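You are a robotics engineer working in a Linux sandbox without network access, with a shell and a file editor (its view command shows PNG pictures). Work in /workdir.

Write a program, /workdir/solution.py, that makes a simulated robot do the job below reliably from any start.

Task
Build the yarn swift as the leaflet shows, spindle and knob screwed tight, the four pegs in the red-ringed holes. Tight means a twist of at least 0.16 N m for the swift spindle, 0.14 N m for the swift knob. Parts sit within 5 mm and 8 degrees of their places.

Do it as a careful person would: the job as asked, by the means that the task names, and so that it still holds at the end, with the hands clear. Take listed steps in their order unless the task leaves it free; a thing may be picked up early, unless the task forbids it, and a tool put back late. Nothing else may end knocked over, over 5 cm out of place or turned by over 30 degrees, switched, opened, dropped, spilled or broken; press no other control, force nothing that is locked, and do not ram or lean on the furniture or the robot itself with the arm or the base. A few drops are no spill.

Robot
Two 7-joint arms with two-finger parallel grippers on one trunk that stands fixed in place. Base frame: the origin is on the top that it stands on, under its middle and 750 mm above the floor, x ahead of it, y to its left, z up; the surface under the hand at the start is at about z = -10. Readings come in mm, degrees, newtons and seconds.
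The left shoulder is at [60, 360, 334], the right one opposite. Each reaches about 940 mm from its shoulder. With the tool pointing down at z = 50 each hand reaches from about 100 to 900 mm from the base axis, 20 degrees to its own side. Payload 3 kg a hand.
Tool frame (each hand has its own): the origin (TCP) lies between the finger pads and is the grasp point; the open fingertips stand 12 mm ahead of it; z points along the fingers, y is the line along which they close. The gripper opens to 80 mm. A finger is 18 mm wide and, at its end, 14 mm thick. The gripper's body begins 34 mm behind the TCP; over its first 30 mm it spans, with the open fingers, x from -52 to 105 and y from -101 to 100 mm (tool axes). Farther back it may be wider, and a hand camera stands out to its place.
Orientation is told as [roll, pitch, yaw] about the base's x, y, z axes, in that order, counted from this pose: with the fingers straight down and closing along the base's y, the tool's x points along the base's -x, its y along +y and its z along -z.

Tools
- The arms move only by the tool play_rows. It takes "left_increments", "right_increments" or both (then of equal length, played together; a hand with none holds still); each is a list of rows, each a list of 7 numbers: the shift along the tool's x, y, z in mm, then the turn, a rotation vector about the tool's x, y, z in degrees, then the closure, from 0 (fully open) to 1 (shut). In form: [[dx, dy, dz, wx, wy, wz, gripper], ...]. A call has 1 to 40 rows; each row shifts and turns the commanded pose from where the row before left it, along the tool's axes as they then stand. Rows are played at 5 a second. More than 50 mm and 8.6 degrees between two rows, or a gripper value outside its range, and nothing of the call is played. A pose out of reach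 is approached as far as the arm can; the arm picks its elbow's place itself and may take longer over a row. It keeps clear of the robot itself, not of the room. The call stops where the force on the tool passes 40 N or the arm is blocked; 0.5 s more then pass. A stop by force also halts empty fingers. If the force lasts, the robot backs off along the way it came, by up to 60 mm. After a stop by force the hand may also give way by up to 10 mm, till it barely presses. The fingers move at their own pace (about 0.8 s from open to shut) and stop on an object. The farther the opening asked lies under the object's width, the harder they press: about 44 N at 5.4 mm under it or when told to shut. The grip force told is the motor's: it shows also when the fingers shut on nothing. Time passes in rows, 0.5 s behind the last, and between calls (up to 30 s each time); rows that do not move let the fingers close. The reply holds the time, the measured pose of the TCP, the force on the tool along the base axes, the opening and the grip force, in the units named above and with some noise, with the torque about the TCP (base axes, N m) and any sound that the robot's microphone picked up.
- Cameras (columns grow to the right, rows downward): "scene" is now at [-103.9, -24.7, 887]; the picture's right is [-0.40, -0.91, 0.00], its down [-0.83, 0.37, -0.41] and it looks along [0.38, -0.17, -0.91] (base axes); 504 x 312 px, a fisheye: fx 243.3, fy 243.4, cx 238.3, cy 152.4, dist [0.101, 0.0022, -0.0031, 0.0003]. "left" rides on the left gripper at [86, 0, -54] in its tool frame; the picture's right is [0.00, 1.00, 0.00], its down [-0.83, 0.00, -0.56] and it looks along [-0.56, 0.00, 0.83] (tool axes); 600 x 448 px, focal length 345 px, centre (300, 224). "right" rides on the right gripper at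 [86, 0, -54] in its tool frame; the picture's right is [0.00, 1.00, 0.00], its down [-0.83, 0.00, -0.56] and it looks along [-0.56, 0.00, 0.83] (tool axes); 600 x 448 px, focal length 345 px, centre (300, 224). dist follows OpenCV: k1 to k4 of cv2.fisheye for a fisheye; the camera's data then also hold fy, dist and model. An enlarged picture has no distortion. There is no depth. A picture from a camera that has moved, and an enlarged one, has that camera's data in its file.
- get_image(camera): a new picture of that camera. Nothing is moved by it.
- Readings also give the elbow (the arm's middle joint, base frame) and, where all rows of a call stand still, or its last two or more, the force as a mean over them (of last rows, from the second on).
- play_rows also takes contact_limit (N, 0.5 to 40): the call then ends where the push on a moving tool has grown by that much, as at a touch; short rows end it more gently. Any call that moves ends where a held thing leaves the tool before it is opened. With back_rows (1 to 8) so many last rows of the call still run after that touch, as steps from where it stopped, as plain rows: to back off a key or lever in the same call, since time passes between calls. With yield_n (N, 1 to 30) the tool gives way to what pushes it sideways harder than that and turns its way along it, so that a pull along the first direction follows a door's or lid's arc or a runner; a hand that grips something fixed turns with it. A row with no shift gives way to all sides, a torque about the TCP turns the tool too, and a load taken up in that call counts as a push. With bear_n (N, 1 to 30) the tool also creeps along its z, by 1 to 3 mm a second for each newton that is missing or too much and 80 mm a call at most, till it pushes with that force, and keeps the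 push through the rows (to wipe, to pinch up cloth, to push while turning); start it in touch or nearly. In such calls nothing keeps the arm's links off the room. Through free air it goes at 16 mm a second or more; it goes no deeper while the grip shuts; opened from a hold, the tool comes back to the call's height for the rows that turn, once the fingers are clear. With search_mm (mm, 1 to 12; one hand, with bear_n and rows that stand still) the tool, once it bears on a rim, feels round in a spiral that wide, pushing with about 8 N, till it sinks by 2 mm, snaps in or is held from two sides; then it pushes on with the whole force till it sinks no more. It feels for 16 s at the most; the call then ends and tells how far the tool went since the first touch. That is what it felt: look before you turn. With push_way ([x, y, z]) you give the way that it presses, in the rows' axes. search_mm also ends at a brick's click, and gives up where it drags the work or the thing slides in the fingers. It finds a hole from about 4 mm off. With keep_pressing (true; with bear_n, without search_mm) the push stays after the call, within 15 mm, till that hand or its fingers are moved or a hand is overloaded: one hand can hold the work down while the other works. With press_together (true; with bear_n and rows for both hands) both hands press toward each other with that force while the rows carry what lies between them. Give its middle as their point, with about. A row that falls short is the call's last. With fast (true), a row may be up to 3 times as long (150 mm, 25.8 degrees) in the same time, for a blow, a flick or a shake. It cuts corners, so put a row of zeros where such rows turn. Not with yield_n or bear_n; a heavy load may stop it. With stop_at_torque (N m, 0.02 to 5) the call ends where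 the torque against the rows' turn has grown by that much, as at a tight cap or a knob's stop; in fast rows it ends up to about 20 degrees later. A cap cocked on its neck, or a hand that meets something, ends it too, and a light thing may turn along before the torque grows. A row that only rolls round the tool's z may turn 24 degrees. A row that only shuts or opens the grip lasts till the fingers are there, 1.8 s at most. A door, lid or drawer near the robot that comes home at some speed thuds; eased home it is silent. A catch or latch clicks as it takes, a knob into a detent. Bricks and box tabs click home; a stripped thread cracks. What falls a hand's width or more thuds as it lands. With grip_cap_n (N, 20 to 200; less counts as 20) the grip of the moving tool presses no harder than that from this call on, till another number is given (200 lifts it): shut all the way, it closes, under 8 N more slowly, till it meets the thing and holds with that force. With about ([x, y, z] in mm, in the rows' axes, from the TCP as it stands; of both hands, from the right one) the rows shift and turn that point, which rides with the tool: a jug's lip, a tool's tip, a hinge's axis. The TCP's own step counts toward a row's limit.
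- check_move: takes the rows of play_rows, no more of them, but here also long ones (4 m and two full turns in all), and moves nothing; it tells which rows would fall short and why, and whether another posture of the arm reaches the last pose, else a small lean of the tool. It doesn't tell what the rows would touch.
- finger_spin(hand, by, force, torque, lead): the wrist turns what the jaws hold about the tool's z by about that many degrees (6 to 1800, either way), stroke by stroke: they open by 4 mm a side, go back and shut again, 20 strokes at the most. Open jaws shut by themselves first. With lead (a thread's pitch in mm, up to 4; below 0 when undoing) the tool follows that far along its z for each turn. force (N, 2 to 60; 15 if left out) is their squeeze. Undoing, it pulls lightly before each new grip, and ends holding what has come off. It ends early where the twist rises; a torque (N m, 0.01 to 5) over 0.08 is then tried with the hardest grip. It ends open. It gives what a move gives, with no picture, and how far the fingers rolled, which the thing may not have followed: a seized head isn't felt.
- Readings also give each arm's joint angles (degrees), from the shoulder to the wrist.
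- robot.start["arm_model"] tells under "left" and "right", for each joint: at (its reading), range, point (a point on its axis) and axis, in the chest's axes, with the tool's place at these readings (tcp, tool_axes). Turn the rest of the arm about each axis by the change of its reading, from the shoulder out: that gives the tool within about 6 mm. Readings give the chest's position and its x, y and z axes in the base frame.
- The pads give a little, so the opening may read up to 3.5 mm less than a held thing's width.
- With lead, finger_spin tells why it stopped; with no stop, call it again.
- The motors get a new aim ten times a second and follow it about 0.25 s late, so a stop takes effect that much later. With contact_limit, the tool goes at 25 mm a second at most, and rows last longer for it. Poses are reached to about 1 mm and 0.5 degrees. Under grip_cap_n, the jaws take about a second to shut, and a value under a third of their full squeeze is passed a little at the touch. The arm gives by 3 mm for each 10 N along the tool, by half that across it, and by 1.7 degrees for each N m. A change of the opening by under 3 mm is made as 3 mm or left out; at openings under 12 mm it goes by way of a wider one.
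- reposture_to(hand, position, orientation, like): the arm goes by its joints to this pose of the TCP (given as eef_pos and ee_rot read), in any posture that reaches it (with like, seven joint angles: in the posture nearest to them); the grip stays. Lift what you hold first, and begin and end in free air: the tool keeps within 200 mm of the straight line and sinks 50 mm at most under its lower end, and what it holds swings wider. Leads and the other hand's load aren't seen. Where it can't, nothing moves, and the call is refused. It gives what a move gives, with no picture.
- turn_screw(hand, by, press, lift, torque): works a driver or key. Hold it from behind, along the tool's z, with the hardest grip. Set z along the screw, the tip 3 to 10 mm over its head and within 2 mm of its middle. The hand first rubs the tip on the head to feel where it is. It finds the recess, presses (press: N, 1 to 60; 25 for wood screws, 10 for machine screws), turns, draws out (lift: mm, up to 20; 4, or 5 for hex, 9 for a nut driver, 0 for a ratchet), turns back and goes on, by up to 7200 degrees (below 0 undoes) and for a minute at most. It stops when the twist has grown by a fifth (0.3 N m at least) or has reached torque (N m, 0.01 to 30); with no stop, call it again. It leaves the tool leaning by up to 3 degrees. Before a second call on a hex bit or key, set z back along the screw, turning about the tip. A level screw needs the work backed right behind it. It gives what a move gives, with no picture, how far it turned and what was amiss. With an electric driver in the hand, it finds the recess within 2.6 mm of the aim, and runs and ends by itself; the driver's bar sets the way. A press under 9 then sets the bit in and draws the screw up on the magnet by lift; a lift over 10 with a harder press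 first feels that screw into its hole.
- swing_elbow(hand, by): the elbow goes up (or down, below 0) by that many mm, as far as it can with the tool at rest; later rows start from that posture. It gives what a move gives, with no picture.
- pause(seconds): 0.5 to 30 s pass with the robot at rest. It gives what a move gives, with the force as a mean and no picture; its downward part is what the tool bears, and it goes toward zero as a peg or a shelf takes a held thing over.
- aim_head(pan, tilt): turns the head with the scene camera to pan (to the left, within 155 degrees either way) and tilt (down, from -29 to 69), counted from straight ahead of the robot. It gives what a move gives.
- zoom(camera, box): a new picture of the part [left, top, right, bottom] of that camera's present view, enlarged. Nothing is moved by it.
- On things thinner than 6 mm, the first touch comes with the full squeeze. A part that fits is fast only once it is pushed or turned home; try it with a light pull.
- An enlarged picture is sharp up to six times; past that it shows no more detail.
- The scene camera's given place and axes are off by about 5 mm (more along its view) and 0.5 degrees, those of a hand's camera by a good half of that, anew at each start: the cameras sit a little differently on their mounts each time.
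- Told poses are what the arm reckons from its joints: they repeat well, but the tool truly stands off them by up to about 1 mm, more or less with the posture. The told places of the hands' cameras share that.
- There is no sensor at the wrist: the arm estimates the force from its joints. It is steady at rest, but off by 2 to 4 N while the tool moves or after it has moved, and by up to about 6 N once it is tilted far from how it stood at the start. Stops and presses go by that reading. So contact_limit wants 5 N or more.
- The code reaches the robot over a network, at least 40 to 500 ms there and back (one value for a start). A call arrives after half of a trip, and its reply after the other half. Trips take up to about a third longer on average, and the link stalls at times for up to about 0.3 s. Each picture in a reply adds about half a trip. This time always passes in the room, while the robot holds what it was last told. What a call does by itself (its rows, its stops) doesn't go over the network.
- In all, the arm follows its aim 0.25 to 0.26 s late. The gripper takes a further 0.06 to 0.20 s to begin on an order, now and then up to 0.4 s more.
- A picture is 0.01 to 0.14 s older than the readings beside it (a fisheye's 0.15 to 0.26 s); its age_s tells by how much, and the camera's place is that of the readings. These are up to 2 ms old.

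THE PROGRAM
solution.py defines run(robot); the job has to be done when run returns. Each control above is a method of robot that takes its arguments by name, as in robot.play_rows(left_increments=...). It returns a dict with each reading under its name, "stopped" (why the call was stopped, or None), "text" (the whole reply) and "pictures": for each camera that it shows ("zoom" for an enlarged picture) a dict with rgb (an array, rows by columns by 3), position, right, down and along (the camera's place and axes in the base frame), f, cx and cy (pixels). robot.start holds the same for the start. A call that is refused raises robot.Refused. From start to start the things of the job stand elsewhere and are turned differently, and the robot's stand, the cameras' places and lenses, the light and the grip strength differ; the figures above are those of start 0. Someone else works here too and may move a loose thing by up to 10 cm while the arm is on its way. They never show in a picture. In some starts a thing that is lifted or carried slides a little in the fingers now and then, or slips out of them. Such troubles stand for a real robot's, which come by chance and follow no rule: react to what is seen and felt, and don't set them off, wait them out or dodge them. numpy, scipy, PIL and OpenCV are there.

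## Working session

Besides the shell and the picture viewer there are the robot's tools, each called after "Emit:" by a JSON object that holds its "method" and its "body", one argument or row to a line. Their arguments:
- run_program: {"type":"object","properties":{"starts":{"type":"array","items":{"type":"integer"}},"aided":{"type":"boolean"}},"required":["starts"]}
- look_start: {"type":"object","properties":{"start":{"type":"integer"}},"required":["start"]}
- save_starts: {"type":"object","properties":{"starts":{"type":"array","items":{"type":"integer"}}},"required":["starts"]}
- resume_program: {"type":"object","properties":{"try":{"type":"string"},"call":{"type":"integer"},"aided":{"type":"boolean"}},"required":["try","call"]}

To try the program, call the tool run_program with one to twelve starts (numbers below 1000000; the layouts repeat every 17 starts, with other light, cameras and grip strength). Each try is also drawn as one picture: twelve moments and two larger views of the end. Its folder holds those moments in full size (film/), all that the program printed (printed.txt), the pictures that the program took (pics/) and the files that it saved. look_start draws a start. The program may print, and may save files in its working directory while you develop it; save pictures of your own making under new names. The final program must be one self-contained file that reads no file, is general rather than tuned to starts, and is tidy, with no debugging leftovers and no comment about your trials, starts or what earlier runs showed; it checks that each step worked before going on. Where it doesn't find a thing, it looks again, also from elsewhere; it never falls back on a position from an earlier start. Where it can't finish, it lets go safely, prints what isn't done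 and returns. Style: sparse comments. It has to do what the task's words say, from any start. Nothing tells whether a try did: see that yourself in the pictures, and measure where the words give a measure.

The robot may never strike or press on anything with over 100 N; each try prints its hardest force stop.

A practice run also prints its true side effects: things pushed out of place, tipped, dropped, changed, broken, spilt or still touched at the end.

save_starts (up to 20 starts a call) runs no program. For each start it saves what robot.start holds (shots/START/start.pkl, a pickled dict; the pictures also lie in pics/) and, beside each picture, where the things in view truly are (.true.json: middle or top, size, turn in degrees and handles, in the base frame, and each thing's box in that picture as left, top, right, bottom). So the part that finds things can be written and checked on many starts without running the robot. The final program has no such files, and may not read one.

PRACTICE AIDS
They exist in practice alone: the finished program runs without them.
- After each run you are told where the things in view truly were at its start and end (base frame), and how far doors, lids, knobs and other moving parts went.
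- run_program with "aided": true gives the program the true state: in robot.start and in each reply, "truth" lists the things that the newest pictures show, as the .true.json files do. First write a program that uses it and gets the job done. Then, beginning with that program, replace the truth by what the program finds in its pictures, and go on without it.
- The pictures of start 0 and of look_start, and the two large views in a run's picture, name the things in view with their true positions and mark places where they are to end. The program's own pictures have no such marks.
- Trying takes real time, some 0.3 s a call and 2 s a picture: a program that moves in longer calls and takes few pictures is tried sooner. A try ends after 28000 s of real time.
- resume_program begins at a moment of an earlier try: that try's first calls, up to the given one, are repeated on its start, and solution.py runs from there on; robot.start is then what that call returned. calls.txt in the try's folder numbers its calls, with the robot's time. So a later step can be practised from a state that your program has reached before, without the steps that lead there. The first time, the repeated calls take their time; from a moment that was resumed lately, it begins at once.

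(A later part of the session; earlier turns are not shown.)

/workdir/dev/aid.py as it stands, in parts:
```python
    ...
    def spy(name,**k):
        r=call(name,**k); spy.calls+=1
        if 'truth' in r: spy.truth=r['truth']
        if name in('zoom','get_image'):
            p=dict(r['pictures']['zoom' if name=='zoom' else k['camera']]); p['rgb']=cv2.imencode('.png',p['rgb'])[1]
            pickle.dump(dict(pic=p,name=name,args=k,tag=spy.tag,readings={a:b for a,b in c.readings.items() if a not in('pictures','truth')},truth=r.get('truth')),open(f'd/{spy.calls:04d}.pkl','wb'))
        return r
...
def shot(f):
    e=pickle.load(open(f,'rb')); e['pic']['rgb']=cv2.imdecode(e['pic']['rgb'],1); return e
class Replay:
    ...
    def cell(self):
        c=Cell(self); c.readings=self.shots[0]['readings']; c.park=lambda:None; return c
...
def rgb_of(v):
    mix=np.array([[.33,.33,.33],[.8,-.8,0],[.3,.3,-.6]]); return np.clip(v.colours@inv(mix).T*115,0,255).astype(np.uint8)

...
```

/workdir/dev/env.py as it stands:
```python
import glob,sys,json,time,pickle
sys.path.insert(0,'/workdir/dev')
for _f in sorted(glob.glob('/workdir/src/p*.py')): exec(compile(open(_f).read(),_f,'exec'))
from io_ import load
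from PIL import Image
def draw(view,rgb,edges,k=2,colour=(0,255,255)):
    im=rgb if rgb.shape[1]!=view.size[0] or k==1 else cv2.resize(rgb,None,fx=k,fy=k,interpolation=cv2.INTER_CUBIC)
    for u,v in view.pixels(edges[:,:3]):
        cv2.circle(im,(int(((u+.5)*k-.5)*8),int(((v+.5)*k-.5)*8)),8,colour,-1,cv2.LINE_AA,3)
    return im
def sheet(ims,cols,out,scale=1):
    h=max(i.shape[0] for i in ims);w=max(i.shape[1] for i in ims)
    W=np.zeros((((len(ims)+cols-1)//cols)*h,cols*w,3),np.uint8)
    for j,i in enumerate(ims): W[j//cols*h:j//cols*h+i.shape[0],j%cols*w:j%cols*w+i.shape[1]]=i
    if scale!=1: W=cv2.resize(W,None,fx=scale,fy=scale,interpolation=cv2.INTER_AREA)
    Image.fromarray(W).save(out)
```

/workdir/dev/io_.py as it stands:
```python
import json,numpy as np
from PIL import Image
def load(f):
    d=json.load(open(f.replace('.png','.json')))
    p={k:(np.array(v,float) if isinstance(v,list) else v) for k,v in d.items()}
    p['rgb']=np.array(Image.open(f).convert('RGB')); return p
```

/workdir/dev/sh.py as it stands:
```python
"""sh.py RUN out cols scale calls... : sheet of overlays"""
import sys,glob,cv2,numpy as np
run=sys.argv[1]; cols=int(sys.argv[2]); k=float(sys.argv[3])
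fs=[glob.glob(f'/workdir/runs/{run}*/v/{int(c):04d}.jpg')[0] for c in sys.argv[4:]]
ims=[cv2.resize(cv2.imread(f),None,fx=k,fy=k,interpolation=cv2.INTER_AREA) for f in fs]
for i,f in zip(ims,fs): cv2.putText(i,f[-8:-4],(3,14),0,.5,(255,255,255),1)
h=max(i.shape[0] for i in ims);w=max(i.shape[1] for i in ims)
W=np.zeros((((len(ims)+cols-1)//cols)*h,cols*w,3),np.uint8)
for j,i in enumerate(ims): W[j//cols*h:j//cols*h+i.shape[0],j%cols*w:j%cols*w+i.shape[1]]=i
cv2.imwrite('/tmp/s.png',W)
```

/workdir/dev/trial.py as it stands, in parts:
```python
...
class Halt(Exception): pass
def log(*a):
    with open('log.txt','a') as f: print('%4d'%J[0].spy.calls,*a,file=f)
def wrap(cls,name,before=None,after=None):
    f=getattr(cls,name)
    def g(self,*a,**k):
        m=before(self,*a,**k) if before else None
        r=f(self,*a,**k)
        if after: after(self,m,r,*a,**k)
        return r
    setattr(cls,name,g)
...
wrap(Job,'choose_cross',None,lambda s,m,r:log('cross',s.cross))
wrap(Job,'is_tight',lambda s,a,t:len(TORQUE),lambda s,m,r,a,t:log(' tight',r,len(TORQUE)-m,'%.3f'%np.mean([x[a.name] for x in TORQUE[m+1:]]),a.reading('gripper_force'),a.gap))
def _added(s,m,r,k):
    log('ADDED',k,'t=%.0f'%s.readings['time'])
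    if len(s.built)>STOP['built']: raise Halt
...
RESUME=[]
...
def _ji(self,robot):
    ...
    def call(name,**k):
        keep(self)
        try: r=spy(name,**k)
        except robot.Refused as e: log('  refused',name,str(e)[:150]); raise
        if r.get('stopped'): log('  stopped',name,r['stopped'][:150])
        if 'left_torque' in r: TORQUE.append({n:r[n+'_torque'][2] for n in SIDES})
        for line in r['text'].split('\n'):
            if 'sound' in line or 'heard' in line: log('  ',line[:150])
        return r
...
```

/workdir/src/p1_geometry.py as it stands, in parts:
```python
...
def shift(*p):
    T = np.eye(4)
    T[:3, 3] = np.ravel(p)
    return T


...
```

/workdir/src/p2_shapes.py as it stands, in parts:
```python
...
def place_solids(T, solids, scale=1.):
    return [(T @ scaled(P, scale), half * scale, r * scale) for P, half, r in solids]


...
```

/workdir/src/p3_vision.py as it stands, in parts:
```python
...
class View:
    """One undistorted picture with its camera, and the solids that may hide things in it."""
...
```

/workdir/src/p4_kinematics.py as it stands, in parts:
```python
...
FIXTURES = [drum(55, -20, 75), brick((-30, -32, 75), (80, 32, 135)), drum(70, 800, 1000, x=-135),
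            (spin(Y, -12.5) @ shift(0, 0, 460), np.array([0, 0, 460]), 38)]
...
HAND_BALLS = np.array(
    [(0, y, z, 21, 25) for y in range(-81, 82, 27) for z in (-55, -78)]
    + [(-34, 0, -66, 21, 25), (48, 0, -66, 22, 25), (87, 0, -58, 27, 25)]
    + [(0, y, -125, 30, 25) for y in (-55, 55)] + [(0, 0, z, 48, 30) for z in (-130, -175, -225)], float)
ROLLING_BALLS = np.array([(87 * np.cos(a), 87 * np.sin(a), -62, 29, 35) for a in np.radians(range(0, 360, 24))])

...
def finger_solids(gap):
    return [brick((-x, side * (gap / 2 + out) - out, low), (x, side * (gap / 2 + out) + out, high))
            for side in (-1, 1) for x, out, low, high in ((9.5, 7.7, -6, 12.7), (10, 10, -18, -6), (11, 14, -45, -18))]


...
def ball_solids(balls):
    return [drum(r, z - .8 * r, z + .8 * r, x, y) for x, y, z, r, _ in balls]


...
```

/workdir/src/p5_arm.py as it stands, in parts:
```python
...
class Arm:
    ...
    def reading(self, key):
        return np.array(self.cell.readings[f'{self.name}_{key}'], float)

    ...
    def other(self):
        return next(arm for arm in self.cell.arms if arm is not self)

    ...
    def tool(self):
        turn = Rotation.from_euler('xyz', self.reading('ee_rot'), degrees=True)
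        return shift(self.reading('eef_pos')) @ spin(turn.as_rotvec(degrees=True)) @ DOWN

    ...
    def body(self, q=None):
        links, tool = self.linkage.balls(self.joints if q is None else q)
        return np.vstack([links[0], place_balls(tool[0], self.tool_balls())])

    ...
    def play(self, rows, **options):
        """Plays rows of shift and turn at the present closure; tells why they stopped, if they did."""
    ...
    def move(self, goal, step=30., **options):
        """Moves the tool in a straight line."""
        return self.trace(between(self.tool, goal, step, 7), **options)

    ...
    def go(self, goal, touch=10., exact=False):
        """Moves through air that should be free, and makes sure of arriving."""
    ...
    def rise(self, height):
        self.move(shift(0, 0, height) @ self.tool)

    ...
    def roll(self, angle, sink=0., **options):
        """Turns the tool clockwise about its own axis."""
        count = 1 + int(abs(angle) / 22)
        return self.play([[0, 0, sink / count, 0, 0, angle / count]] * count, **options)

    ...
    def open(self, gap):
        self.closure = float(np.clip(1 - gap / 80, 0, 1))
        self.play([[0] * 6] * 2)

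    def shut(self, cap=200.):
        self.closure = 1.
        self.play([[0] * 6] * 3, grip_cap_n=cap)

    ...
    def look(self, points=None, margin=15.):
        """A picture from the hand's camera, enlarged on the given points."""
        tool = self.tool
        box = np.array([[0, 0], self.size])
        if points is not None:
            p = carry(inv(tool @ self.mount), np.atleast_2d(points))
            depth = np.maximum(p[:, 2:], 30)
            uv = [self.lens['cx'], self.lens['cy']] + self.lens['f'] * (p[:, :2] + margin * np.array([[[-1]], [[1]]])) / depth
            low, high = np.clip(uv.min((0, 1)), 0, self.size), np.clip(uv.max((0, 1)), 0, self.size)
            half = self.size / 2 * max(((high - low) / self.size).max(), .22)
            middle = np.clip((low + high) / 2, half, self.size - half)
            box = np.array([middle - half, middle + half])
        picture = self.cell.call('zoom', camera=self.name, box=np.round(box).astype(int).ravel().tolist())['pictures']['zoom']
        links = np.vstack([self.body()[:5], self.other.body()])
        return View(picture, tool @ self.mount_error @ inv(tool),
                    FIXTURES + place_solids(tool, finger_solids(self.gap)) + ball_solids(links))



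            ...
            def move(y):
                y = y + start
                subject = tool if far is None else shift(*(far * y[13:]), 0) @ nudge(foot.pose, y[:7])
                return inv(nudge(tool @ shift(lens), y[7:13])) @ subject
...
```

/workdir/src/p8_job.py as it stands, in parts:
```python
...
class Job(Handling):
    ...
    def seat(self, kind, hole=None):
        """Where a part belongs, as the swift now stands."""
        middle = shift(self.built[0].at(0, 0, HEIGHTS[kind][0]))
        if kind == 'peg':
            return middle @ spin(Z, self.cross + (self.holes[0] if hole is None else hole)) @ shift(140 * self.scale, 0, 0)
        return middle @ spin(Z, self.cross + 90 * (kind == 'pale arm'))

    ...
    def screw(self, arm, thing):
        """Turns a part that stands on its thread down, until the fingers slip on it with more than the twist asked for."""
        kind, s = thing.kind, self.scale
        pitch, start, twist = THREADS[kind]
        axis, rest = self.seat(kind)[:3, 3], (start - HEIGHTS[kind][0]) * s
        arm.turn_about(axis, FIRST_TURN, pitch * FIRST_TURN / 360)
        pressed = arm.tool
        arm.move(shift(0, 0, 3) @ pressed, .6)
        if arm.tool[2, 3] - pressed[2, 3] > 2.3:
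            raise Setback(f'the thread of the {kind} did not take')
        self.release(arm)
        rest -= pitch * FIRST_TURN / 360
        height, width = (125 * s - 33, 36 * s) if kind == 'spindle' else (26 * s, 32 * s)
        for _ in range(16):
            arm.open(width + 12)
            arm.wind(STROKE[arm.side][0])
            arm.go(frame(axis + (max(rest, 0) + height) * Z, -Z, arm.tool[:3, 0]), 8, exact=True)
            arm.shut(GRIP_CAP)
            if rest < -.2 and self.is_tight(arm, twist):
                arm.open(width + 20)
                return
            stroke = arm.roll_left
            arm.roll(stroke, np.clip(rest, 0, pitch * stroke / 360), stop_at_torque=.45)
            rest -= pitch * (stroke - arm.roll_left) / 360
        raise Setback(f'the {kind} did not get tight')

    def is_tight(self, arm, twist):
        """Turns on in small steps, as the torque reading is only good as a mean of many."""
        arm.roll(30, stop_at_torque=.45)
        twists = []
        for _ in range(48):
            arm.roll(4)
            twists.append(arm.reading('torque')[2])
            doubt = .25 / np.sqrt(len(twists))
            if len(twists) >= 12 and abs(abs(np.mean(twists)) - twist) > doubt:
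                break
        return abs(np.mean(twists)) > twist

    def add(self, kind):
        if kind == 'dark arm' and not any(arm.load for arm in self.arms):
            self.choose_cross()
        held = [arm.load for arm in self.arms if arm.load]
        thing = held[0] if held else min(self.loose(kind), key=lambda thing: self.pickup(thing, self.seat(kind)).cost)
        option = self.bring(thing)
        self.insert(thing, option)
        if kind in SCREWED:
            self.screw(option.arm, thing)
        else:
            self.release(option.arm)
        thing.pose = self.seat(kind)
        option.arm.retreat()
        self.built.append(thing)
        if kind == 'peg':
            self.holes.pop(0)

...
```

```bash
cd /workdir && python - <<'E'
s=open('src/p8_job.py').read()
a=s.index("    def is_tight"); b=s.index("    def add(self")
s=s[:a]+'''    def twist(self, arm, wanted):
        """The twist that the gripped part withstands, read as the drop in torque when the jaws let go."""
        drops, opening = [], arm.gap + 12
        while len(drops) < (3 if max(drops, default=0) < .07 else 12) and max(drops, default=0) < wanted:
            arm.shut(GRIP_CAP)
            arm.roll(12, stop_at_torque=.5)
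            for _ in range(3):
                arm.roll(.12)
            loaded = arm.reading('torque')[2]
            arm.open(opening)
            drops.append(loaded - arm.reading('torque')[2])
        return max(drops)

'''+s[b:]
s=s.replace("""            if rest < -.2 and self.is_tight(arm, twist):
                arm.open(width + 20)
                return
""","""            if rest < -.2:
                if self.twist(arm, twist + .04) > twist:
                    arm.open(width + 20)
                    return
                arm.shut(GRIP_CAP)
""")
open('src/p8_job.py','w').write(s)
s=open('src/p5_arm.py').read()
s=s.replace("""        links = np.vstack([self.body()[:5], self.other.body()])
        return View(picture, tool @ self.mount_error @ inv(tool),
                    FIXTURES + place_solids(tool, finger_solids(self.gap)) + ball_solids(links))

""","""        links = np.vstack([self.body()[:5], self.other.body()[:LINK_BALLS + len(HAND_BALLS)]])
        fingers = [solid for arm in self.cell.arms for solid in place_solids(arm.tool, finger_solids(arm.gap))]
        return View(picture, tool @ self.mount_error @ inv(tool), FIXTURES + fingers + ball_solids(links))
""")
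open('src/p5_arm.py','w').write(s)
s=open('src/p4_kinematics.py').read()
s=s.replace("ROLLING_BALLS = ","LINK_BALLS = 10\nROLLING_BALLS = ")
open('src/p4_kinematics.py','w').write(s)
s=open('dev/trial.py').read()
a=s.index("wrap(Job,'is_tight'"); b=s.index("def _added")
s=s[:a]+"wrap(Job,'twist',lambda s,a,t:s.spy.calls,lambda s,m,r,a,t:log(' twist %.2f'%r,(s.spy.calls-m)//6))\n"+s[b:]
s=s.replace("r['stopped'][:150]","r['stopped'][:75]")
open('dev/trial.py','w').write(s)
E
cat > solution.py <<'E'
exec(open('/workdir/dev/trial.py').read())
RESUME[:]=['027_start114',168]
STOP['setbacks']=0
E
```

```text
(no output)
```

Emit:
{"method": "resume_program", "body": {
  "try": "027_start114",
  "call": 168,
  "aided": true
}}

```text
start 114: the program ran to its end; ended at 655 s after 210 calls; force stops 0; side effects: none; picture: runs/030_start114/film.png
truly, at the start (base frame, mm): limestone swift foot middle [311.0, 92.0, 28.0], turned -90.0 degrees; brass washer middle [360.0, -97.0, 18.0], turned -81.0 degrees; dark swift arm middle [322.0, 238.0, 3.0], turned -6.0 degrees; pale swift arm middle [544.0, 364.0, 3.0], turned 4.0 degrees; skein peg middle [239.0, -98.0, 56.0], turned -122.0 degrees; skein peg middle [211.0, -141.0, 56.0], turned -122.0 degrees; skein peg middle [184.0, -185.0, 56.0], turned -122.0 degrees; skein peg middle [156.0, -228.0, 56.0], turned -122.0 degrees; swift spindle middle [464.0, -187.0, 10.0], turned 93.0 degrees; swift knob middle [539.0, 60.0, 10.0], turned -107.0 degrees; leaflet middle [740.0, -191.0, 118.0], turned -91.0 degrees; washer block middle [360.0, -97.0, 8.0], turned -81.0 degrees
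truly, at the end (base frame, mm): limestone swift foot middle [311.0, 92.0, 28.0], turned -91.0 degrees; brass washer middle [312.0, 93.0, 138.0], turned -170.0 degrees; dark swift arm middle [312.0, 92.0, 152.0], turned -60.0 degrees; pale swift arm middle [312.0, 92.0, 152.0], turned 30.0 degrees; skein peg middle [239.0, -98.0, 56.0], turned -122.0 degrees; skein peg middle [211.0, -141.0, 56.0], turned -122.0 degrees; skein peg middle [184.0, -185.0, 56.0], turned -122.0 degrees; skein peg middle [156.0, -228.0, 56.0], turned -122.0 degrees; swift spindle middle [311.0, 92.0, 113.0], turned 78.0 degrees; swift knob middle [585.0, -7.0, 10.0], turned -106.0 degrees; washer block middle [360.0, -97.0, 8.0], turned -81.0 degrees; leaflet middle [740.0, -191.0, 118.0], turned -91.0 degrees; peg block middle [197.0, -163.0, 3.0], turned -122.0 degrees
built 4 setbacks ['378 the knob has moved']
```

```bash
cd /workdir; cat runs/030_start114/log.txt; head -2 runs/030_start114/calls.txt
```

```text
 173 insert spindle right cost 4 [  0.   0. 100.] [ 61.   0.   0. 131.  -0.  49. -59.]
 177  inspect spindle 0.74 [-0.3 -0.1 -0.9  0.1 -0.3  0. ] gap 12.2
 178  watch 0.74 [0.  0.2 0. ] -0.0
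 180  inspect spindle 0.74 [ 0.   0.   0.2 -0.1  0.  -0. ] gap 12.2
 181  watch 0.78 [-0.2 -0.1 -0. ] 0.0
 187   stopped play_rows stopped in row 10 (right hand): the force on the tool changed by as much as
 187  lowered [-0.5  0.  10. ] [-1.1  0.   0.6]
 277  twist 0.23 3
 280 ADDED spindle t=458
 280 take washer right cost 2 tilt 0 [  0.   0. 170.] [  42.  -12.   -0.  155.   -0.   37. -169.]
 284  track r washer on block True 0.85>0.81 [359.4 -97.5   6.5] [ 0.4 -0.4  0.2]
 286  track r washer on block True 0.81>0.86 [359.1 -97.3   6.4] [-0.3  0.3 -0.1]
 293  gap 56.1 of 57.2 19.9 [-0.5  0.3 -0.7]
 295 insert washer right cost 1 [  0.   0. 100.] [ 61.   1.   0. 131.  -0.  48. -59.]
 298  inspect washer 0.87 [-0.4  0.1 -0.   0.1  0.4 -0. ] gap 56.1
 299  watch 0.75 [ 0.2 -0.1 -0. ] 0.0
 301  inspect washer 0.88 [-0.1  0.2  0.3 -0.  -0.  -0. ] gap 56.1
 302  watch 0.75 [ 0.1  0.1 -0. ] -0.0
 306  lowered [ 0.4  0.5 -0.2] [ 0.4 -0.2 -1. ]
 309 ADDED washer t=506
 309 cross 120
 309 take dark arm right cost 28 tilt 0 [  0.   0. 170.] [  72.   26.   -2.  106.    1.   48. -105.]
 313  track r dark arm True 0.83>0.77 [321.7 238.    3.6] [-0.4  0.2  0. ]
 315  track r dark arm True 0.77>0.54 [321.7 238.2   3.1] [ 0.1  0.2 -0.4]
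 322  gap 30.8 of 30.7 19.7 [-1.   0.9  1.2]
 324 insert dark arm right cost 5 [  0.   0. 100.] [ 66.   4.  -1. 125.   0.  51. -55.]
 328  inspect dark arm 0.63 [-0.5  0.1  0.   0.2 -0.5 -0.3] gap 30.8
 329  watch 0.52 [ 0.5 -0.1  0. ] -0.0
 333  lowered [ 0.3 -0.  -0.9] [-0.8 -0.6 -1. ]
 335 ADDED dark arm t=580
 335 take pale arm left cost 1 tilt 0 [  0.   0. 170.] [ -1.   9.   0. 133.  -0.  38.   3.]
 344  track l pale arm True 0.88>0.90 [543.8 364.4   3.5] [-0.3 -0.2 -0.1]
 346  track l pale arm True 0.90>0.85 [544.  364.5   3.2] [ 0.2  0.1 -0.4]
 353  gap 30.8 of 30.7 20.3 [-0.2  2.5  1.4]
 355 insert pale arm left cost 1 [  0.   0. 100.] [ 40. -24.   1. 155.   1.  48.  71.]
 359  inspect pale arm 0.83 [-0.   0.3  0.7  0.1 -0.2  0.2] gap 30.8
 360  watch 0.50 [0.4 0.  0. ] -0.3
 364   stopped play_rows stopped in row 30 (left hand): the force on the tool changed by as much as 
 364  lowered [-0.1  0.6 -0.3] [-0.2  0.5  1.9]
 366 ADDED pale arm t=635
 366 take knob right cost 5 tilt 0 [  0.   0. 170.] [  42.   24.   -1.  107.    0.   49. -109.]
 374  track r knob True 0.66>0.72 [538.8  60.2  10.9] [ 0.3 -0.2  0. ]
 378  track r knob True 0.72>0.67 [585.3  -6.9  10.9] [ 46.5 -67.1   0. ]
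 378 SETBACK the knob has moved
1 1.2 s play_rows
2 2.4 s play_rows
```

```bash
cd /workdir && cat > solution.py <<'E'
exec(open('/workdir/dev/trial.py').read())
RESUME[:]=['030_start114',378]
STOP['setbacks']=1
E
```

```text
(no output)
```

Emit:
{"method": "resume_program", "body": {
  "try": "030_start114",
  "call": 378,
  "aided": true
}}

```text
start 114: the program ran to its end; ended at 1083 s after 263 calls; force stops 0; side effects: none; picture: runs/031_start114/film.png
truly, at the start (base frame, mm): limestone swift foot middle [311.0, 92.0, 28.0], turned -90.0 degrees; brass washer middle [360.0, -97.0, 18.0], turned -81.0 degrees; dark swift arm middle [322.0, 238.0, 3.0], turned -6.0 degrees; pale swift arm middle [544.0, 364.0, 3.0], turned 4.0 degrees; skein peg middle [239.0, -98.0, 56.0], turned -122.0 degrees; skein peg middle [211.0, -141.0, 56.0], turned -122.0 degrees; skein peg middle [184.0, -185.0, 56.0], turned -122.0 degrees; skein peg middle [156.0, -228.0, 56.0], turned -122.0 degrees; swift spindle middle [464.0, -187.0, 10.0], turned 93.0 degrees; swift knob middle [539.0, 60.0, 10.0], turned -107.0 degrees; leaflet middle [740.0, -191.0, 118.0], turned -91.0 degrees; washer block middle [360.0, -97.0, 8.0], turned -81.0 degrees
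truly, at the end (base frame, mm): limestone swift foot middle [311.0, 92.0, 28.0], turned -91.0 degrees; brass washer middle [312.0, 92.0, 138.0], turned -171.0 degrees; dark swift arm middle [311.0, 92.0, 152.0], turned -61.0 degrees; pale swift arm middle [311.0, 92.0, 152.0], turned 29.0 degrees; skein peg middle [243.0, 215.0, 216.0], turned -152.0 degrees; skein peg middle [376.0, -33.0, 216.0], turned 25.0 degrees; skein peg middle [188.0, 26.0, 216.0], turned 147.0 degrees; skein peg middle [434.0, 160.0, 216.0], turned -4.0 degrees; swift spindle middle [311.0, 92.0, 113.0], turned 78.0 degrees; swift knob middle [311.0, 92.0, 184.0], turned -109.0 degrees
built 9 setbacks []
```

```bash
cd /workdir; cat runs/031_start114/log.txt
```

```text
 383 take knob left cost 5 tilt 0 [  0.   0. 170.] [ 35.  25.   0. 106.  -0.  49. -25.]
 392  track l knob True 0.67>0.73 [584.8  -6.9  11.4] [-0.5 -0.   0.5]
 394  track l knob True 0.73>0.70 [584.7  -7.   10.9] [-0.1 -0.1 -0.5]
 401  gap 31.5 of 32.7 19.4 [-1.3 -0.4  0.9]
 403 insert knob left cost 4 [  0.   0. 100.] [  48.  -29.   -1.  154.   -1.   55. -163.]
 407  inspect knob 0.80 [-0.5 -0.   0.9  0.2  0.3 -0. ] gap 31.5
 408  watch 0.64 [-0.8  0.  -0. ] -0.1
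 410  inspect knob 0.78 [-0.   0.3  0.1  0.1  0.1 -0. ] gap 31.5
 411  watch 0.63 [-0.  -0.1 -0. ] 0.0
 416   stopped play_rows stopped in row 9 (left hand): the force on the tool changed by as much as w
 416  lowered [0.  0.2 8.4] [-0.9 -0.9  1.5]
 490   stopped play_rows stopped in row 1 (left hand): the torque grew by the amount asked; the comm
 506  twist 0.22 3
 509 ADDED knob t=874
 509 take peg right cost 16 tilt 1 [  0.   0. 170.] [ 59. -37.  -3. 165.  -4.  53. -31.]
 517  track r peg in block True 0.69>0.62 [238.3 -99.1  64.9] [-0.4 -0.1  0.1]
 519  track r peg in block True 0.62>0.71 [238.2 -98.4  64.9] [-0.1  0.7 -0. ]
 526  gap 13.3 of 13.3 19.4 [-1.3  0.7  0.3]
 528 insert peg right cost 1 [  0.   0. 100.] [ 73.   9.  -0. 106.   0.  65.  13.]
 532  inspect peg 0.67 [ 1.  -0.1  0.3 -0.2 -0.  -0. ] gap 13.3
 533  watch 0.85 [-0.2 -0.2 -0. ] 0.4
 535  inspect peg 0.67 [ 0.3  0.1 -0.1  0.1 -0.1  0. ] gap 13.3
 536  watch 0.82 [ 0.2 -0.  -0. ] -0.0
 540  lowered [0.7 0.9 1.2] [-0.9  1.   4.3]
 543 ADDED peg t=929
 543 take peg left cost 3 tilt 1 [  0.   0. 170.] [ 76.   7.   1. 121.   0.  53. -13.]
 551  track l peg in block True 0.69>0.66 [ 183.4 -184.6   64.8] [ 0.6 -1.3  0. ]
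 553  track l peg in block True 0.66>0.79 [ 183.7 -184.4   64.9] [0.3 0.2 0.1]
 560  gap 13.3 of 13.3 19.8 [-1.  -0.9  0.3]
 562 insert peg left cost 1 [  0.   0. 100.] [  69.  -34.    0.  150.    0.   63. -111.]
 565  inspect peg 0.72 [-0.1  0.  -1.1  0.  -0.1  0. ] gap 13.3
 566  watch 0.87 [-1.6  0.9 -0. ] -0.9
 568  inspect peg 0.70 [ 0.5 -0.1 -0.3  0.  -0.1  0. ] gap 13.3
 569  watch 0.85 [ 0.2  0.2 -0. ] -0.0
 573  lowered [ 0.  -0.4  1.7] [-0.6 -0.9  2.2]
 576 ADDED peg t=981
 576 take peg left cost 16 tilt 1 [  0.   0. 170.] [ 76.   1.  -3. 130.  -1.  49. -46.]
 580  track l peg in block True 0.61>0.74 [ 210.6 -141.3   64.8] [-1.   0.3  0.2]
 582  track l peg in block True 0.74>0.68 [ 210.8 -141.5   64.7] [ 0.2 -0.2 -0.2]
 589  gap 13.3 of 13.3 20.0 [-0.3 -1.   0.8]
 591 insert peg left cost 11 [  0.   0. 100.] [-15. -15.  62. 125.  15.  63.  68.]
 595  inspect peg 0.73 [ 0.3  0.4 -1.2 -0.1  0.   0. ] gap 13.3
 596  watch 0.84 [ 0.6  0.8 -0. ] -0.0
 598  inspect peg 0.73 [-0.  -0.1 -0.   0.1 -0.2 -0. ] gap 13.3
 599  watch 0.82 [-0.   0.2 -0. ] 0.0
 603  lowered [ 0.5 -0.   2.2] [-1.  -0.4  4.4]
 606 ADDED peg t=1029
 606 take peg left cost 6 tilt 0 [  0.   0. 170.] [ 80.  13.   1. 114.  -0.  54. -69.]
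 612  track l peg in block True 0.77>0.76 [ 155.8 -227.9   65. ] [-0.   0.1  0.2]
 614  track l peg in block True 0.76>0.70 [ 155.9 -227.9   65.1] [ 0.1 -0.   0.1]
 621  gap 13.1 of 13.3 20.6 [ 0.6 -1.4 -0.2]
 623 insert peg left cost 1 [  0.   0. 100.] [ 29. -21.  -1. 140.  -0.  61.  -3.]
 627  inspect peg 0.75 [ 0.1  0.3 -0.2  0.   0.5 -0. ] gap 13.1
 628  watch 0.85 [-0.5  0.7 -0. ] -0.2
 630  inspect peg 0.73 [-0.1  0.1 -0.2  0.1  0.3 -0. ] gap 13.1
 631  watch 0.85 [-0.  0. -0.] -0.0
 635  lowered [1.3 0.5 2.3] [-1.  -0.4  5. ]
 638 ADDED peg t=1079
```

View /workdir/runs/031_start114/film.png

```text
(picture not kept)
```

```bash
cd /workdir && python - <<'E'
import pickle,glob
for f in ['0519','0532','0536','0565','0566','0596','0628','0631']:
    e=pickle.load(open(f'runs/031_start114/d/{f}.pkl','rb'))
    print(f,e['readings']['right_eef_pos'],e['readings']['left_eef_pos'])
    for t in e['truth'] or []:
        if 'peg' in t['name'] and (t['centre'][2]>100 or f=='0519'): print('   ',{k:v for k,v in t.items() if k!='name'})
E
ls runs/031_start114/film | head -20; python dev/sh.py 031 2 .7 628 631
```

```text
0519 [238.2, -98.7, 137.3] [165.3, 234.5, 719.2]
    {'centre': [239.0, -98.0, 56.0], 'size': [19.0, 19.0, 119.0], 'yaw': -122.0, 'tilt': 0, 'foot_top_z': [-3.0, 116.0]}
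    {'centre': [211.0, -141.0, 56.0], 'size': [19.0, 19.0, 119.0], 'yaw': -122.0, 'tilt': 0, 'foot_top_z': [-3.0, 116.0]}
    {'centre': [184.0, -185.0, 56.0], 'size': [19.0, 19.0, 119.0], 'yaw': -122.0, 'tilt': 0, 'foot_top_z': [-3.0, 116.0]}
    {'centre': [156.0, -228.0, 56.0], 'size': [19.0, 19.0, 119.0], 'yaw': -122.0, 'tilt': 0, 'foot_top_z': [-3.0, 116.0]}
    {'centre': [197.0, -163.0, 3.0], 'size': [205.0, 61.0, 22.0], 'yaw': -122.0, 'tilt': 0, 'foot_top_z': [-8.0, 13.0]}
0532 [240.8, 216.4, 337.8] [165.2, 234.1, 719.2]
    {'centre': [241.0, 216.0, 305.0], 'size': [19.0, 19.0, 119.0], 'yaw': -151.0, 'tilt': 0, 'foot_top_z': [246.0, 365.0]}
0536 [241.2, 216.8, 279.7] [165.2, 234.2, 719.2]
    {'centre': [241.0, 217.0, 247.0], 'size': [19.0, 19.0, 119.0], 'yaw': -151.0, 'tilt': 0, 'foot_top_z': [188.0, 307.0]}
0565 [165.9, -233.3, 719.2] [188.3, 20.3, 337.6]
    {'centre': [244.0, 213.0, 216.0], 'size': [19.0, 19.0, 119.0], 'yaw': -151.0, 'tilt': 4, 'foot_top_z': [156.0, 276.0]}
    {'centre': [188.0, 21.0, 306.0], 'size': [19.0, 19.0, 119.0], 'yaw': 148.0, 'tilt': 0, 'foot_top_z': [247.0, 366.0]}
0566 [165.9, -233.3, 719.2] [188.3, 20.3, 337.6]
    {'centre': [244.0, 213.0, 216.0], 'size': [19.0, 19.0, 119.0], 'yaw': -151.0, 'tilt': 4, 'foot_top_z': [156.0, 276.0]}
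    {'centre': [188.0, 21.0, 306.0], 'size': [19.0, 19.0, 119.0], 'yaw': 148.0, 'tilt': 0, 'foot_top_z': [247.0, 366.0]}
0596 [165.9, -233.3, 719.2] [381.2, -33.7, 337.8]
    {'centre': [246.0, 214.0, 216.0], 'size': [19.0, 19.0, 119.0], 'yaw': -152.0, 'tilt': 4, 'foot_top_z': [156.0, 276.0]}
    {'centre': [382.0, -33.0, 306.0], 'size': [19.0, 19.0, 119.0], 'yaw': 27.0, 'tilt': 0, 'foot_top_z': [247.0, 366.0]}
    {'centre': [191.0, 23.0, 216.0], 'size': [19.0, 19.0, 119.0], 'yaw': 148.0, 'tilt': 4, 'foot_top_z': [156.0, 276.0]}
0628 [165.9, -233.4, 719.0] [437.8, 161.7, 337.0]
    {'centre': [245.0, 215.0, 216.0], 'size': [19.0, 19.0, 119.0], 'yaw': -152.0, 'tilt': 4, 'foot_top_z': [156.0, 276.0]}
    {'centre': [381.0, -30.0, 216.0], 'size': [19.0, 19.0, 119.0], 'yaw': 27.0, 'tilt': 2, 'foot_top_z': [156.0, 276.0]}
    {'centre': [190.0, 25.0, 216.0], 'size': [19.0, 19.0, 119.0], 'yaw': 148.0, 'tilt': 4, 'foot_top_z': [156.0, 276.0]}
    {'centre': [438.0, 162.0, 305.0], 'size': [19.0, 19.0, 119.0], 'yaw': -4.0, 'tilt': 1, 'foot_top_z': [245.0, 364.0]}
0631 [165.9, -233.4, 719.0] [437.0, 161.4, 279.5]
    {'centre': [245.0, 215.0, 216.0], 'size': [19.0, 19.0, 119.0], 'yaw': -152.0, 'tilt': 4, 'foot_top_z': [156.0, 276.0]}
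    {'centre': [381.0, -30.0, 216.0], 'size': [19.0, 19.0, 119.0], 'yaw': 27.0, 'tilt': 2, 'foot_top_z': [156.0, 276.0]}
    {'centre': [190.0, 25.0, 216.0], 'size': [19.0, 19.0, 119.0], 'yaw': 148.0, 'tilt': 4, 'foot_top_z': [156.0, 276.0]}
    {'centre': [437.0, 162.0, 247.0], 'size': [19.0, 19.0, 119.0], 'yaw': -4.0, 'tilt': 0, 'foot_top_z': [188.0, 307.0]}
00_274s.png
01_305s.png
02_361s.png
03_401s.png
04_448s.png
05_534s.png
06_598s.png
07_703s.png
08_781s.png
09_867s.png
10_1017s.png
11_1083s.png
```

View /tmp/s.png

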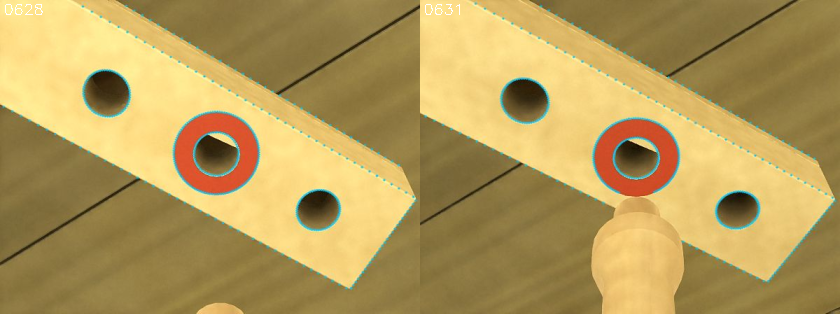

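```bash
cd /workdir && for r in 015 016 017; do echo == $r; grep -i -n "peg" runs/${r}_start12/printed.txt | cut -c1-220 | tail -8; done; ls runs/017_start12 runs/017_start12/*/ | head -40
```

```text
== 015
== 016
== 017
runs/017_start12:
calls.txt
film.png
printed.txt
solution.pyls: cannot access 'runs/017_start12/*/': No such file or directory
```

```bash
cd /workdir && cat runs/017_start12/printed.txt | cut -c1-260 | tail -12; cat runs/017_start12/solution.py | tail -32 | cut -c1-200; ls pics shots/12/pics; python -c "
import json
print(json.load(open('shots/12/pics/000_scene.true.json')).keys())"
```

```text
    ~~~~^^^^^^^^^^^^^^^^^^^^^^^^^^^^^
  File "/workdir/dev/lib.py", line 81, in line
    return b.call('play_rows',**{h+'_increments':rows},**k)
           ~~~~~~^^^^^^^^^^^^^^^^^^^^^^^^^^^^^^^^^^^^^^^^^^
  File "/workdir/dev/lib.py", line 11, in call
    r=getattr(s.r,name)(**k)
           ~~~~~~~~~~~~^^
Refused: the rows must be a list of 1 to 40 entries
import sys; sys.path.insert(0,'/workdir/dev')
from lib import *
def run(robot):
    r=robot.pause(seconds=.5); robot.start=r
    b=Bot(robot); L,h='left','right'; s=389/380
    def peg(): return sorted(tr(b,'skein'),key=lambda e:np.linalg.norm(np.array(e[0])+UP*40-b.pos(h)))[0]
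    def show(tag=''):
        r=b.last; print(tag,r[h+'_eef_pos'],'F',r[h+'_wrist_force'],r[h+'_finger_gap'],peg(),tr(b,'pale')[0][1:3],short(r).replace('stops so far: 1, the hardest at 55 N','')[:100])
    b.call('get_image',camera='scene')
    pin=np.array([312,93,163.])
    pegs=[(239,-98),(211,-141),(184,-184),(156,-228)]
    for k,(xy,a,off) in enumerate(zip(pegs,(45,-45,135,225),(0,1.5,2.5,3.5))):
        R=rpy(0,0,58); w=np.array([*xy,116-26.])
        go(b,h,w+UP*250,R); grip(b,h,.55); line(b,h,w,R,still=2); grip(b,h,1)
        line(b,h,w+UP*8,R,step=2,still=2); show('pull'); line(b,h,w+UP*250,R)
        b.call('get_image',camera='scene')
        hole=pin+az(a+(0 if k==0 else tr(b,'pale')[0][1]-45))*140*s
        go(b,h,hole+UP*150,R); 
        if k==0: b.call('get_image',camera=h); zoom_at(b,h,hole+UP*40,70)
        line(b,h,hole+UP*100,R,still=2); c=np.array(peg()[0]); q=b.pos(h); q[:2]+=hole[:2]-c[:2]; q+=az(a+90)*off; line(b,h,q,R,still=2)
        line(b,h,q-UP*28,R,step=2,contact_limit=6); show('touch%.1f'%off)
        if b.pos(h)[2]>hole[2]+82:
            hold(b,h,3,bear_n=6,search_mm=5); show('search')
        grip(b,h,.55); line(b,h,b.pos(h)+UP*80); show('done')
    b.call('get_image',camera=h)
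    print(tr(b,'skein'),tr(b,'arm'),tr(b,'foot'))
pics:

shots/12/pics:
000_left.json
000_left.png
000_left.true.json
000_right.json
000_right.png
000_right.true.json
000_scene.json
000_scene.png
000_scene.true.json
dict_keys(['time_s', 'things'])
```

Emit:
{"method": "look_start", "body": {
  "start": 12
}}

```text
time: 0.0
left_eef_pos: [500.2, 245.4, 309.7]
left_ee_rot: [0.0, 0.0, 0.0]
left_wrist_force: [0.0, 0.0, 0.0]
left_torque: [0.0, 0.0, 0.0]
left_finger_gap: 80.0
left_gripper_force: 0.0
left_joint angles: [9.4, -14.5, 5.1, 138.0, 1.5, 56.4, 13.5]
left_elbow: [58.9, 352.9, 660.9]
right_eef_pos: [587.0, -251.2, 268.8]
right_ee_rot: [-0.1, 0.1, 0.0]
right_wrist_force: [0.0, 0.0, 0.0]
right_torque: [0.0, 0.0, 0.0]
right_finger_gap: 80.0
right_gripper_force: 0.0
right_joint angles: [6.6, 2.6, 5.1, 125.2, -0.4, 52.3, 11.9]
right_elbow: [154.9, -342.0, 646.1]
chest position: [-0.2, 0.0, 334.1]
chest axes: [[1.0, 0.0, 0.0], [0.0, 1.0, 0.0], [0.0, 0.0, 1.0]]
head pan, tilt: [-26.5, 61.9]
pictures: runs/032_start12/pics/000_scene.png, runs/032_start12/pics/000_right.png, runs/032_start12/pics/000_left.png
```

```bash
cd /workdir && grep -v "^ " runs/017_start12/printed.txt | cut -c1-220 | head -14; grep -v "^ " runs/016_start12/printed.txt | cut -c1-220 | tail -8; python - <<'E'
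exec(open('/workdir/dev/env.py').read()); exec(open('/workdir/dev/aid.py').read())
for f in sorted(glob.glob('runs/027_start115/d/*.pkl'))[:8]:
    e=shot(f); print(f,e['args'])
E
```

```text
pull [238.9, -94.8, 109.6] F [-2.2, -4.1, 38.4] 16.6 ([238.0, -97.0, 56.0], -122.0, 1, [-3.0, 116.0]) (44.0, 5) stops so far: 2, the hardest at 55 N
touch0.0 [412.1, 198.0, 250.6] F [0.0, 0.1, 2.1] 16.6 ([413.0, 194.0, 198.0], -123.0, 3, [138.0, 258.0]) (45.0, 4) stops so far: 2, the hardest at 55 N | stopped in row 10 (right hand): the force on the tool changed
search [414.9, 200.3, 248.8] F [-0.6, 1.1, 5.1] 16.6 ([414.0, 195.0, 196.0], -123.0, 3, [136.0, 257.0]) (45.0, 5) the right tool went since the first touch: [2.7, 2.3, -1.6] | stops so far: 2, the hardest at 55 N
done [414.7, 200.4, 324.5] F [0.1, 0.7, -0.4] 35.6 ([412.0, 193.0, 206.0], -123.0, 4, [146.0, 267.0]) (45.0, 0) stops so far: 2, the hardest at 55 N
pull [211.1, -141.1, 98.3] F [-0.3, 0.6, -0.5] 13.2 ([210.0, -142.0, 66.0], -124.0, 1, [7.0, 126.0]) (45.0, 0) stops so far: 2, the hardest at 55 N
touch1.5 [414.7, -208.2, 235.0] F [-0.3, -0.3, -0.8] 13.2 ([412.0, 193.0, 206.0], -123.0, 4, [146.0, 267.0]) (45.0, 0) stops so far: 2, the hardest at 55 N
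done [414.3, -208.8, 314.9] F [-0.1, 0.1, -0.3] 36.2 ([412.0, 193.0, 206.0], -123.0, 4, [146.0, 267.0]) (45.0, 0) stops so far: 2, the hardest at 55 N
Traceback (most recent call last):
Refused: the rows must be a list of 1 to 40 entries
pin20 143 141 139 138 138 138 137 136 134 132 130 130 130 130 130 130 130 130 130 130 130 130 128 128 128 128 128 128 | mean last half 0.137 foot ([311.0, 92.0, 28.0], -90.0) -118.1 12.4 20.8
collar20 127 126 124 123 122 122 122 122 122 122 122 122 122 121 120 120 120 120 120 120 120 120 120 119 117 116 116 116 | mean last half 0.155 foot ([311.0, 92.0, 28.0], -90.0) -45.9 36.0 17.9
undo collar20 116 116 116 116 116 116 117 118 119 119 119 119 119 119 119 119 119 120 121 123 | mean last half -0.261 foot ([311.0, 92.0, 28.0], -90.0) -6.9 36.0 17.6
pin27 123 123 123 123 123 123 123 123 123 123 123 123 123 123 123 123 123 123 123 123 123 123 123 123 123 123 123 123 123 123 123 123 123 123 123 123 | mean last half 0.101 foot ([311.0, 92.0, 28.0], -90.0) -61.0 12.4 28
fast 122 [([311.0, 92.0, 28.0], -90.0, 0, [-8.0, 63.0])]
collar36 122 122 122 120 118 117 115 115 115 115 115 115 115 115 115 115 115 115 115 115 115 115 115 115 115 115 115 115 | mean last half 0.307 foot ([311.0, 92.0, 28.0], -90.0) -45.2 35.8 35.6
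fast 115 [([311.0, 92.0, 28.0], -90.0, 0, [-8.0, 63.0])]
115
runs/027_start115/d/0010.pkl {'camera': 'scene'}
runs/027_start115/d/0011.pkl {'camera': 'scene', 'box': [19, 0, 457, 262]}
runs/027_start115/d/0012.pkl {'camera': 'scene', 'box': [49, 155, 185, 247]}
runs/027_start115/d/0013.pkl {'camera': 'scene', 'box': [49, 70, 185, 162]}
runs/027_start115/d/0014.pkl {'camera': 'scene', 'box': [292, 155, 428, 247]}
runs/027_start115/d/0015.pkl {'camera': 'scene', 'box': [292, 70, 428, 162]}
runs/027_start115/d/0016.pkl {'camera': 'scene', 'box': [170, 155, 306, 247]}
runs/027_start115/d/0017.pkl {'camera': 'scene', 'box': [170, 70, 306, 162]}
```

```bash
cd /workdir && cat > solution.py <<'E'
exec(open('/workdir/dev/trial.py').read())
RESUME[:]=['031_start114',634]
def run(robot):
    j=Job(robot); a=j.arms[0]; h=j.seat('peg')[:3,3]
    def show(tag):
        T=j.call('get_image',camera='left')['truth']
        p=min([t for t in T if 'skein' in t['name']],key=lambda t:norm(t['centre'][:2]-h[:2]))
        print(tag,a.tool[:3,3]-h,a.reading('wrist_force'),p['foot_top_z'],p['tilt'],[(t['tilt'],t['foot_top_z']) for t in T if 'pale' in t['name']])
    show('0')
    a.move(shift(0,0,-8)@a.tool,2); show('in')
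    for i in range(11):
        r=a.move(shift(0,0,-2.5)@a.tool,1); a.play([[0]*6]*2); show(str(r)[:4])
        if a.reading('wrist_force')[2]>14: break
    a.open(35); show('open')
    a.rise(50); Image.fromarray(rgb_of(a.look(h+20*Z,40))).save('p.png')
E
```

```text
(no output)
```

Emit:
{"method": "resume_program", "body": {
  "try": "031_start114",
  "call": 634,
  "aided": true
}}

```text
start 114: the program ran to its end; ended at 1107 s after 43 calls; force stops 0; side effects: none; picture: runs/033_start114/film.png
truly, at the start (base frame, mm): limestone swift foot middle [311.0, 92.0, 28.0], turned -90.0 degrees; brass washer middle [360.0, -97.0, 18.0], turned -81.0 degrees; dark swift arm middle [322.0, 238.0, 3.0], turned -6.0 degrees; pale swift arm middle [544.0, 364.0, 3.0], turned 4.0 degrees; skein peg middle [239.0, -98.0, 56.0], turned -122.0 degrees; skein peg middle [211.0, -141.0, 56.0], turned -122.0 degrees; skein peg middle [184.0, -185.0, 56.0], turned -122.0 degrees; skein peg middle [156.0, -228.0, 56.0], turned -122.0 degrees; swift spindle middle [464.0, -187.0, 10.0], turned 93.0 degrees; swift knob middle [539.0, 60.0, 10.0], turned -107.0 degrees; leaflet middle [740.0, -191.0, 118.0], turned -91.0 degrees; washer block middle [360.0, -97.0, 8.0], turned -81.0 degrees
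truly, at the end (base frame, mm): limestone swift foot middle [311.0, 92.0, 28.0], turned -91.0 degrees; brass washer middle [312.0, 92.0, 138.0], turned -171.0 degrees; dark swift arm middle [311.0, 92.0, 152.0], turned -62.0 degrees; pale swift arm middle [311.0, 92.0, 152.0], turned 28.0 degrees; skein peg middle [245.0, 215.0, 216.0], turned -152.0 degrees; skein peg middle [375.0, -33.0, 216.0], turned 25.0 degrees; skein peg middle [187.0, 26.0, 216.0], turned 147.0 degrees; skein peg middle [435.0, 159.0, 207.0], turned -4.0 degrees; swift spindle middle [311.0, 92.0, 113.0], turned 78.0 degrees; swift knob middle [311.0, 92.0, 184.0], turned -109.0 degrees; washer block middle [360.0, -97.0, 8.0], turned -81.0 degrees
0 [  0.3  -1.  112.7] [-1.9 -0.5  0.8] [168.0, 287.0] 0 [(0, [140.0, 163.0])]
in [ -0.1  -1.1 104.5] [ 0.  -0.8  2.2] [159.0, 278.0] 0 [(0, [140.0, 163.0])]
None [  0.1  -0.9 102.2] [-0.5 -2.   3.1] [157.0, 276.0] 0 [(1, [137.0, 168.0])]
None [ 0.4 -1.2 99.8] [-0.7 -1.4  3.5] [155.0, 274.0] 0 [(2, [134.0, 172.0])]
None [ 0.3 -1.1 97.9] [-1.6 -0.4  3. ] [153.0, 272.0] 0 [(3, [131.0, 176.0])]
None [ 0.3 -1.1 95.3] [-1.8  0.6  4. ] [150.0, 269.0] 0 [(4, [129.0, 177.0])]
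None [ 0.4 -1.3 93.4] [-0.8  1.   4.2] [148.0, 267.0] 0 [(4, [127.0, 179.0])]
None [ 0.3 -1.4 91.7] [-0.2  0.1  5. ] [146.0, 265.0] 0 [(4, [127.0, 179.0])]
None [ 0.7 -1.3 88.8] [-1.1 -0.3  4.3] [144.0, 263.0] 0 [(4, [127.0, 179.0])]
None [ 0.7 -1.5 86.2] [-1.2 -0.2  4.7] [141.0, 260.0] 0 [(4, [127.0, 179.0])]
None [ 0.7 -1.4 84. ] [-2.2 -0.7  5.8] [139.0, 258.0] 0 [(4, [127.0, 179.0])]
None [ 0.7 -1.2 82.4] [-2.  -1.4  7. ] [137.0, 256.0] 0 [(5, [126.0, 180.0])]
None [ 1.2 -1.9 81.7] [-2.2 -0.8 11. ] [137.0, 256.0] 1 [(5, [126.0, 180.0])]
open [ 1.1 -1.8 83. ] [-1.2 -0.9  3. ] [144.0, 264.0] 2 [(1, [137.0, 168.0])]
```

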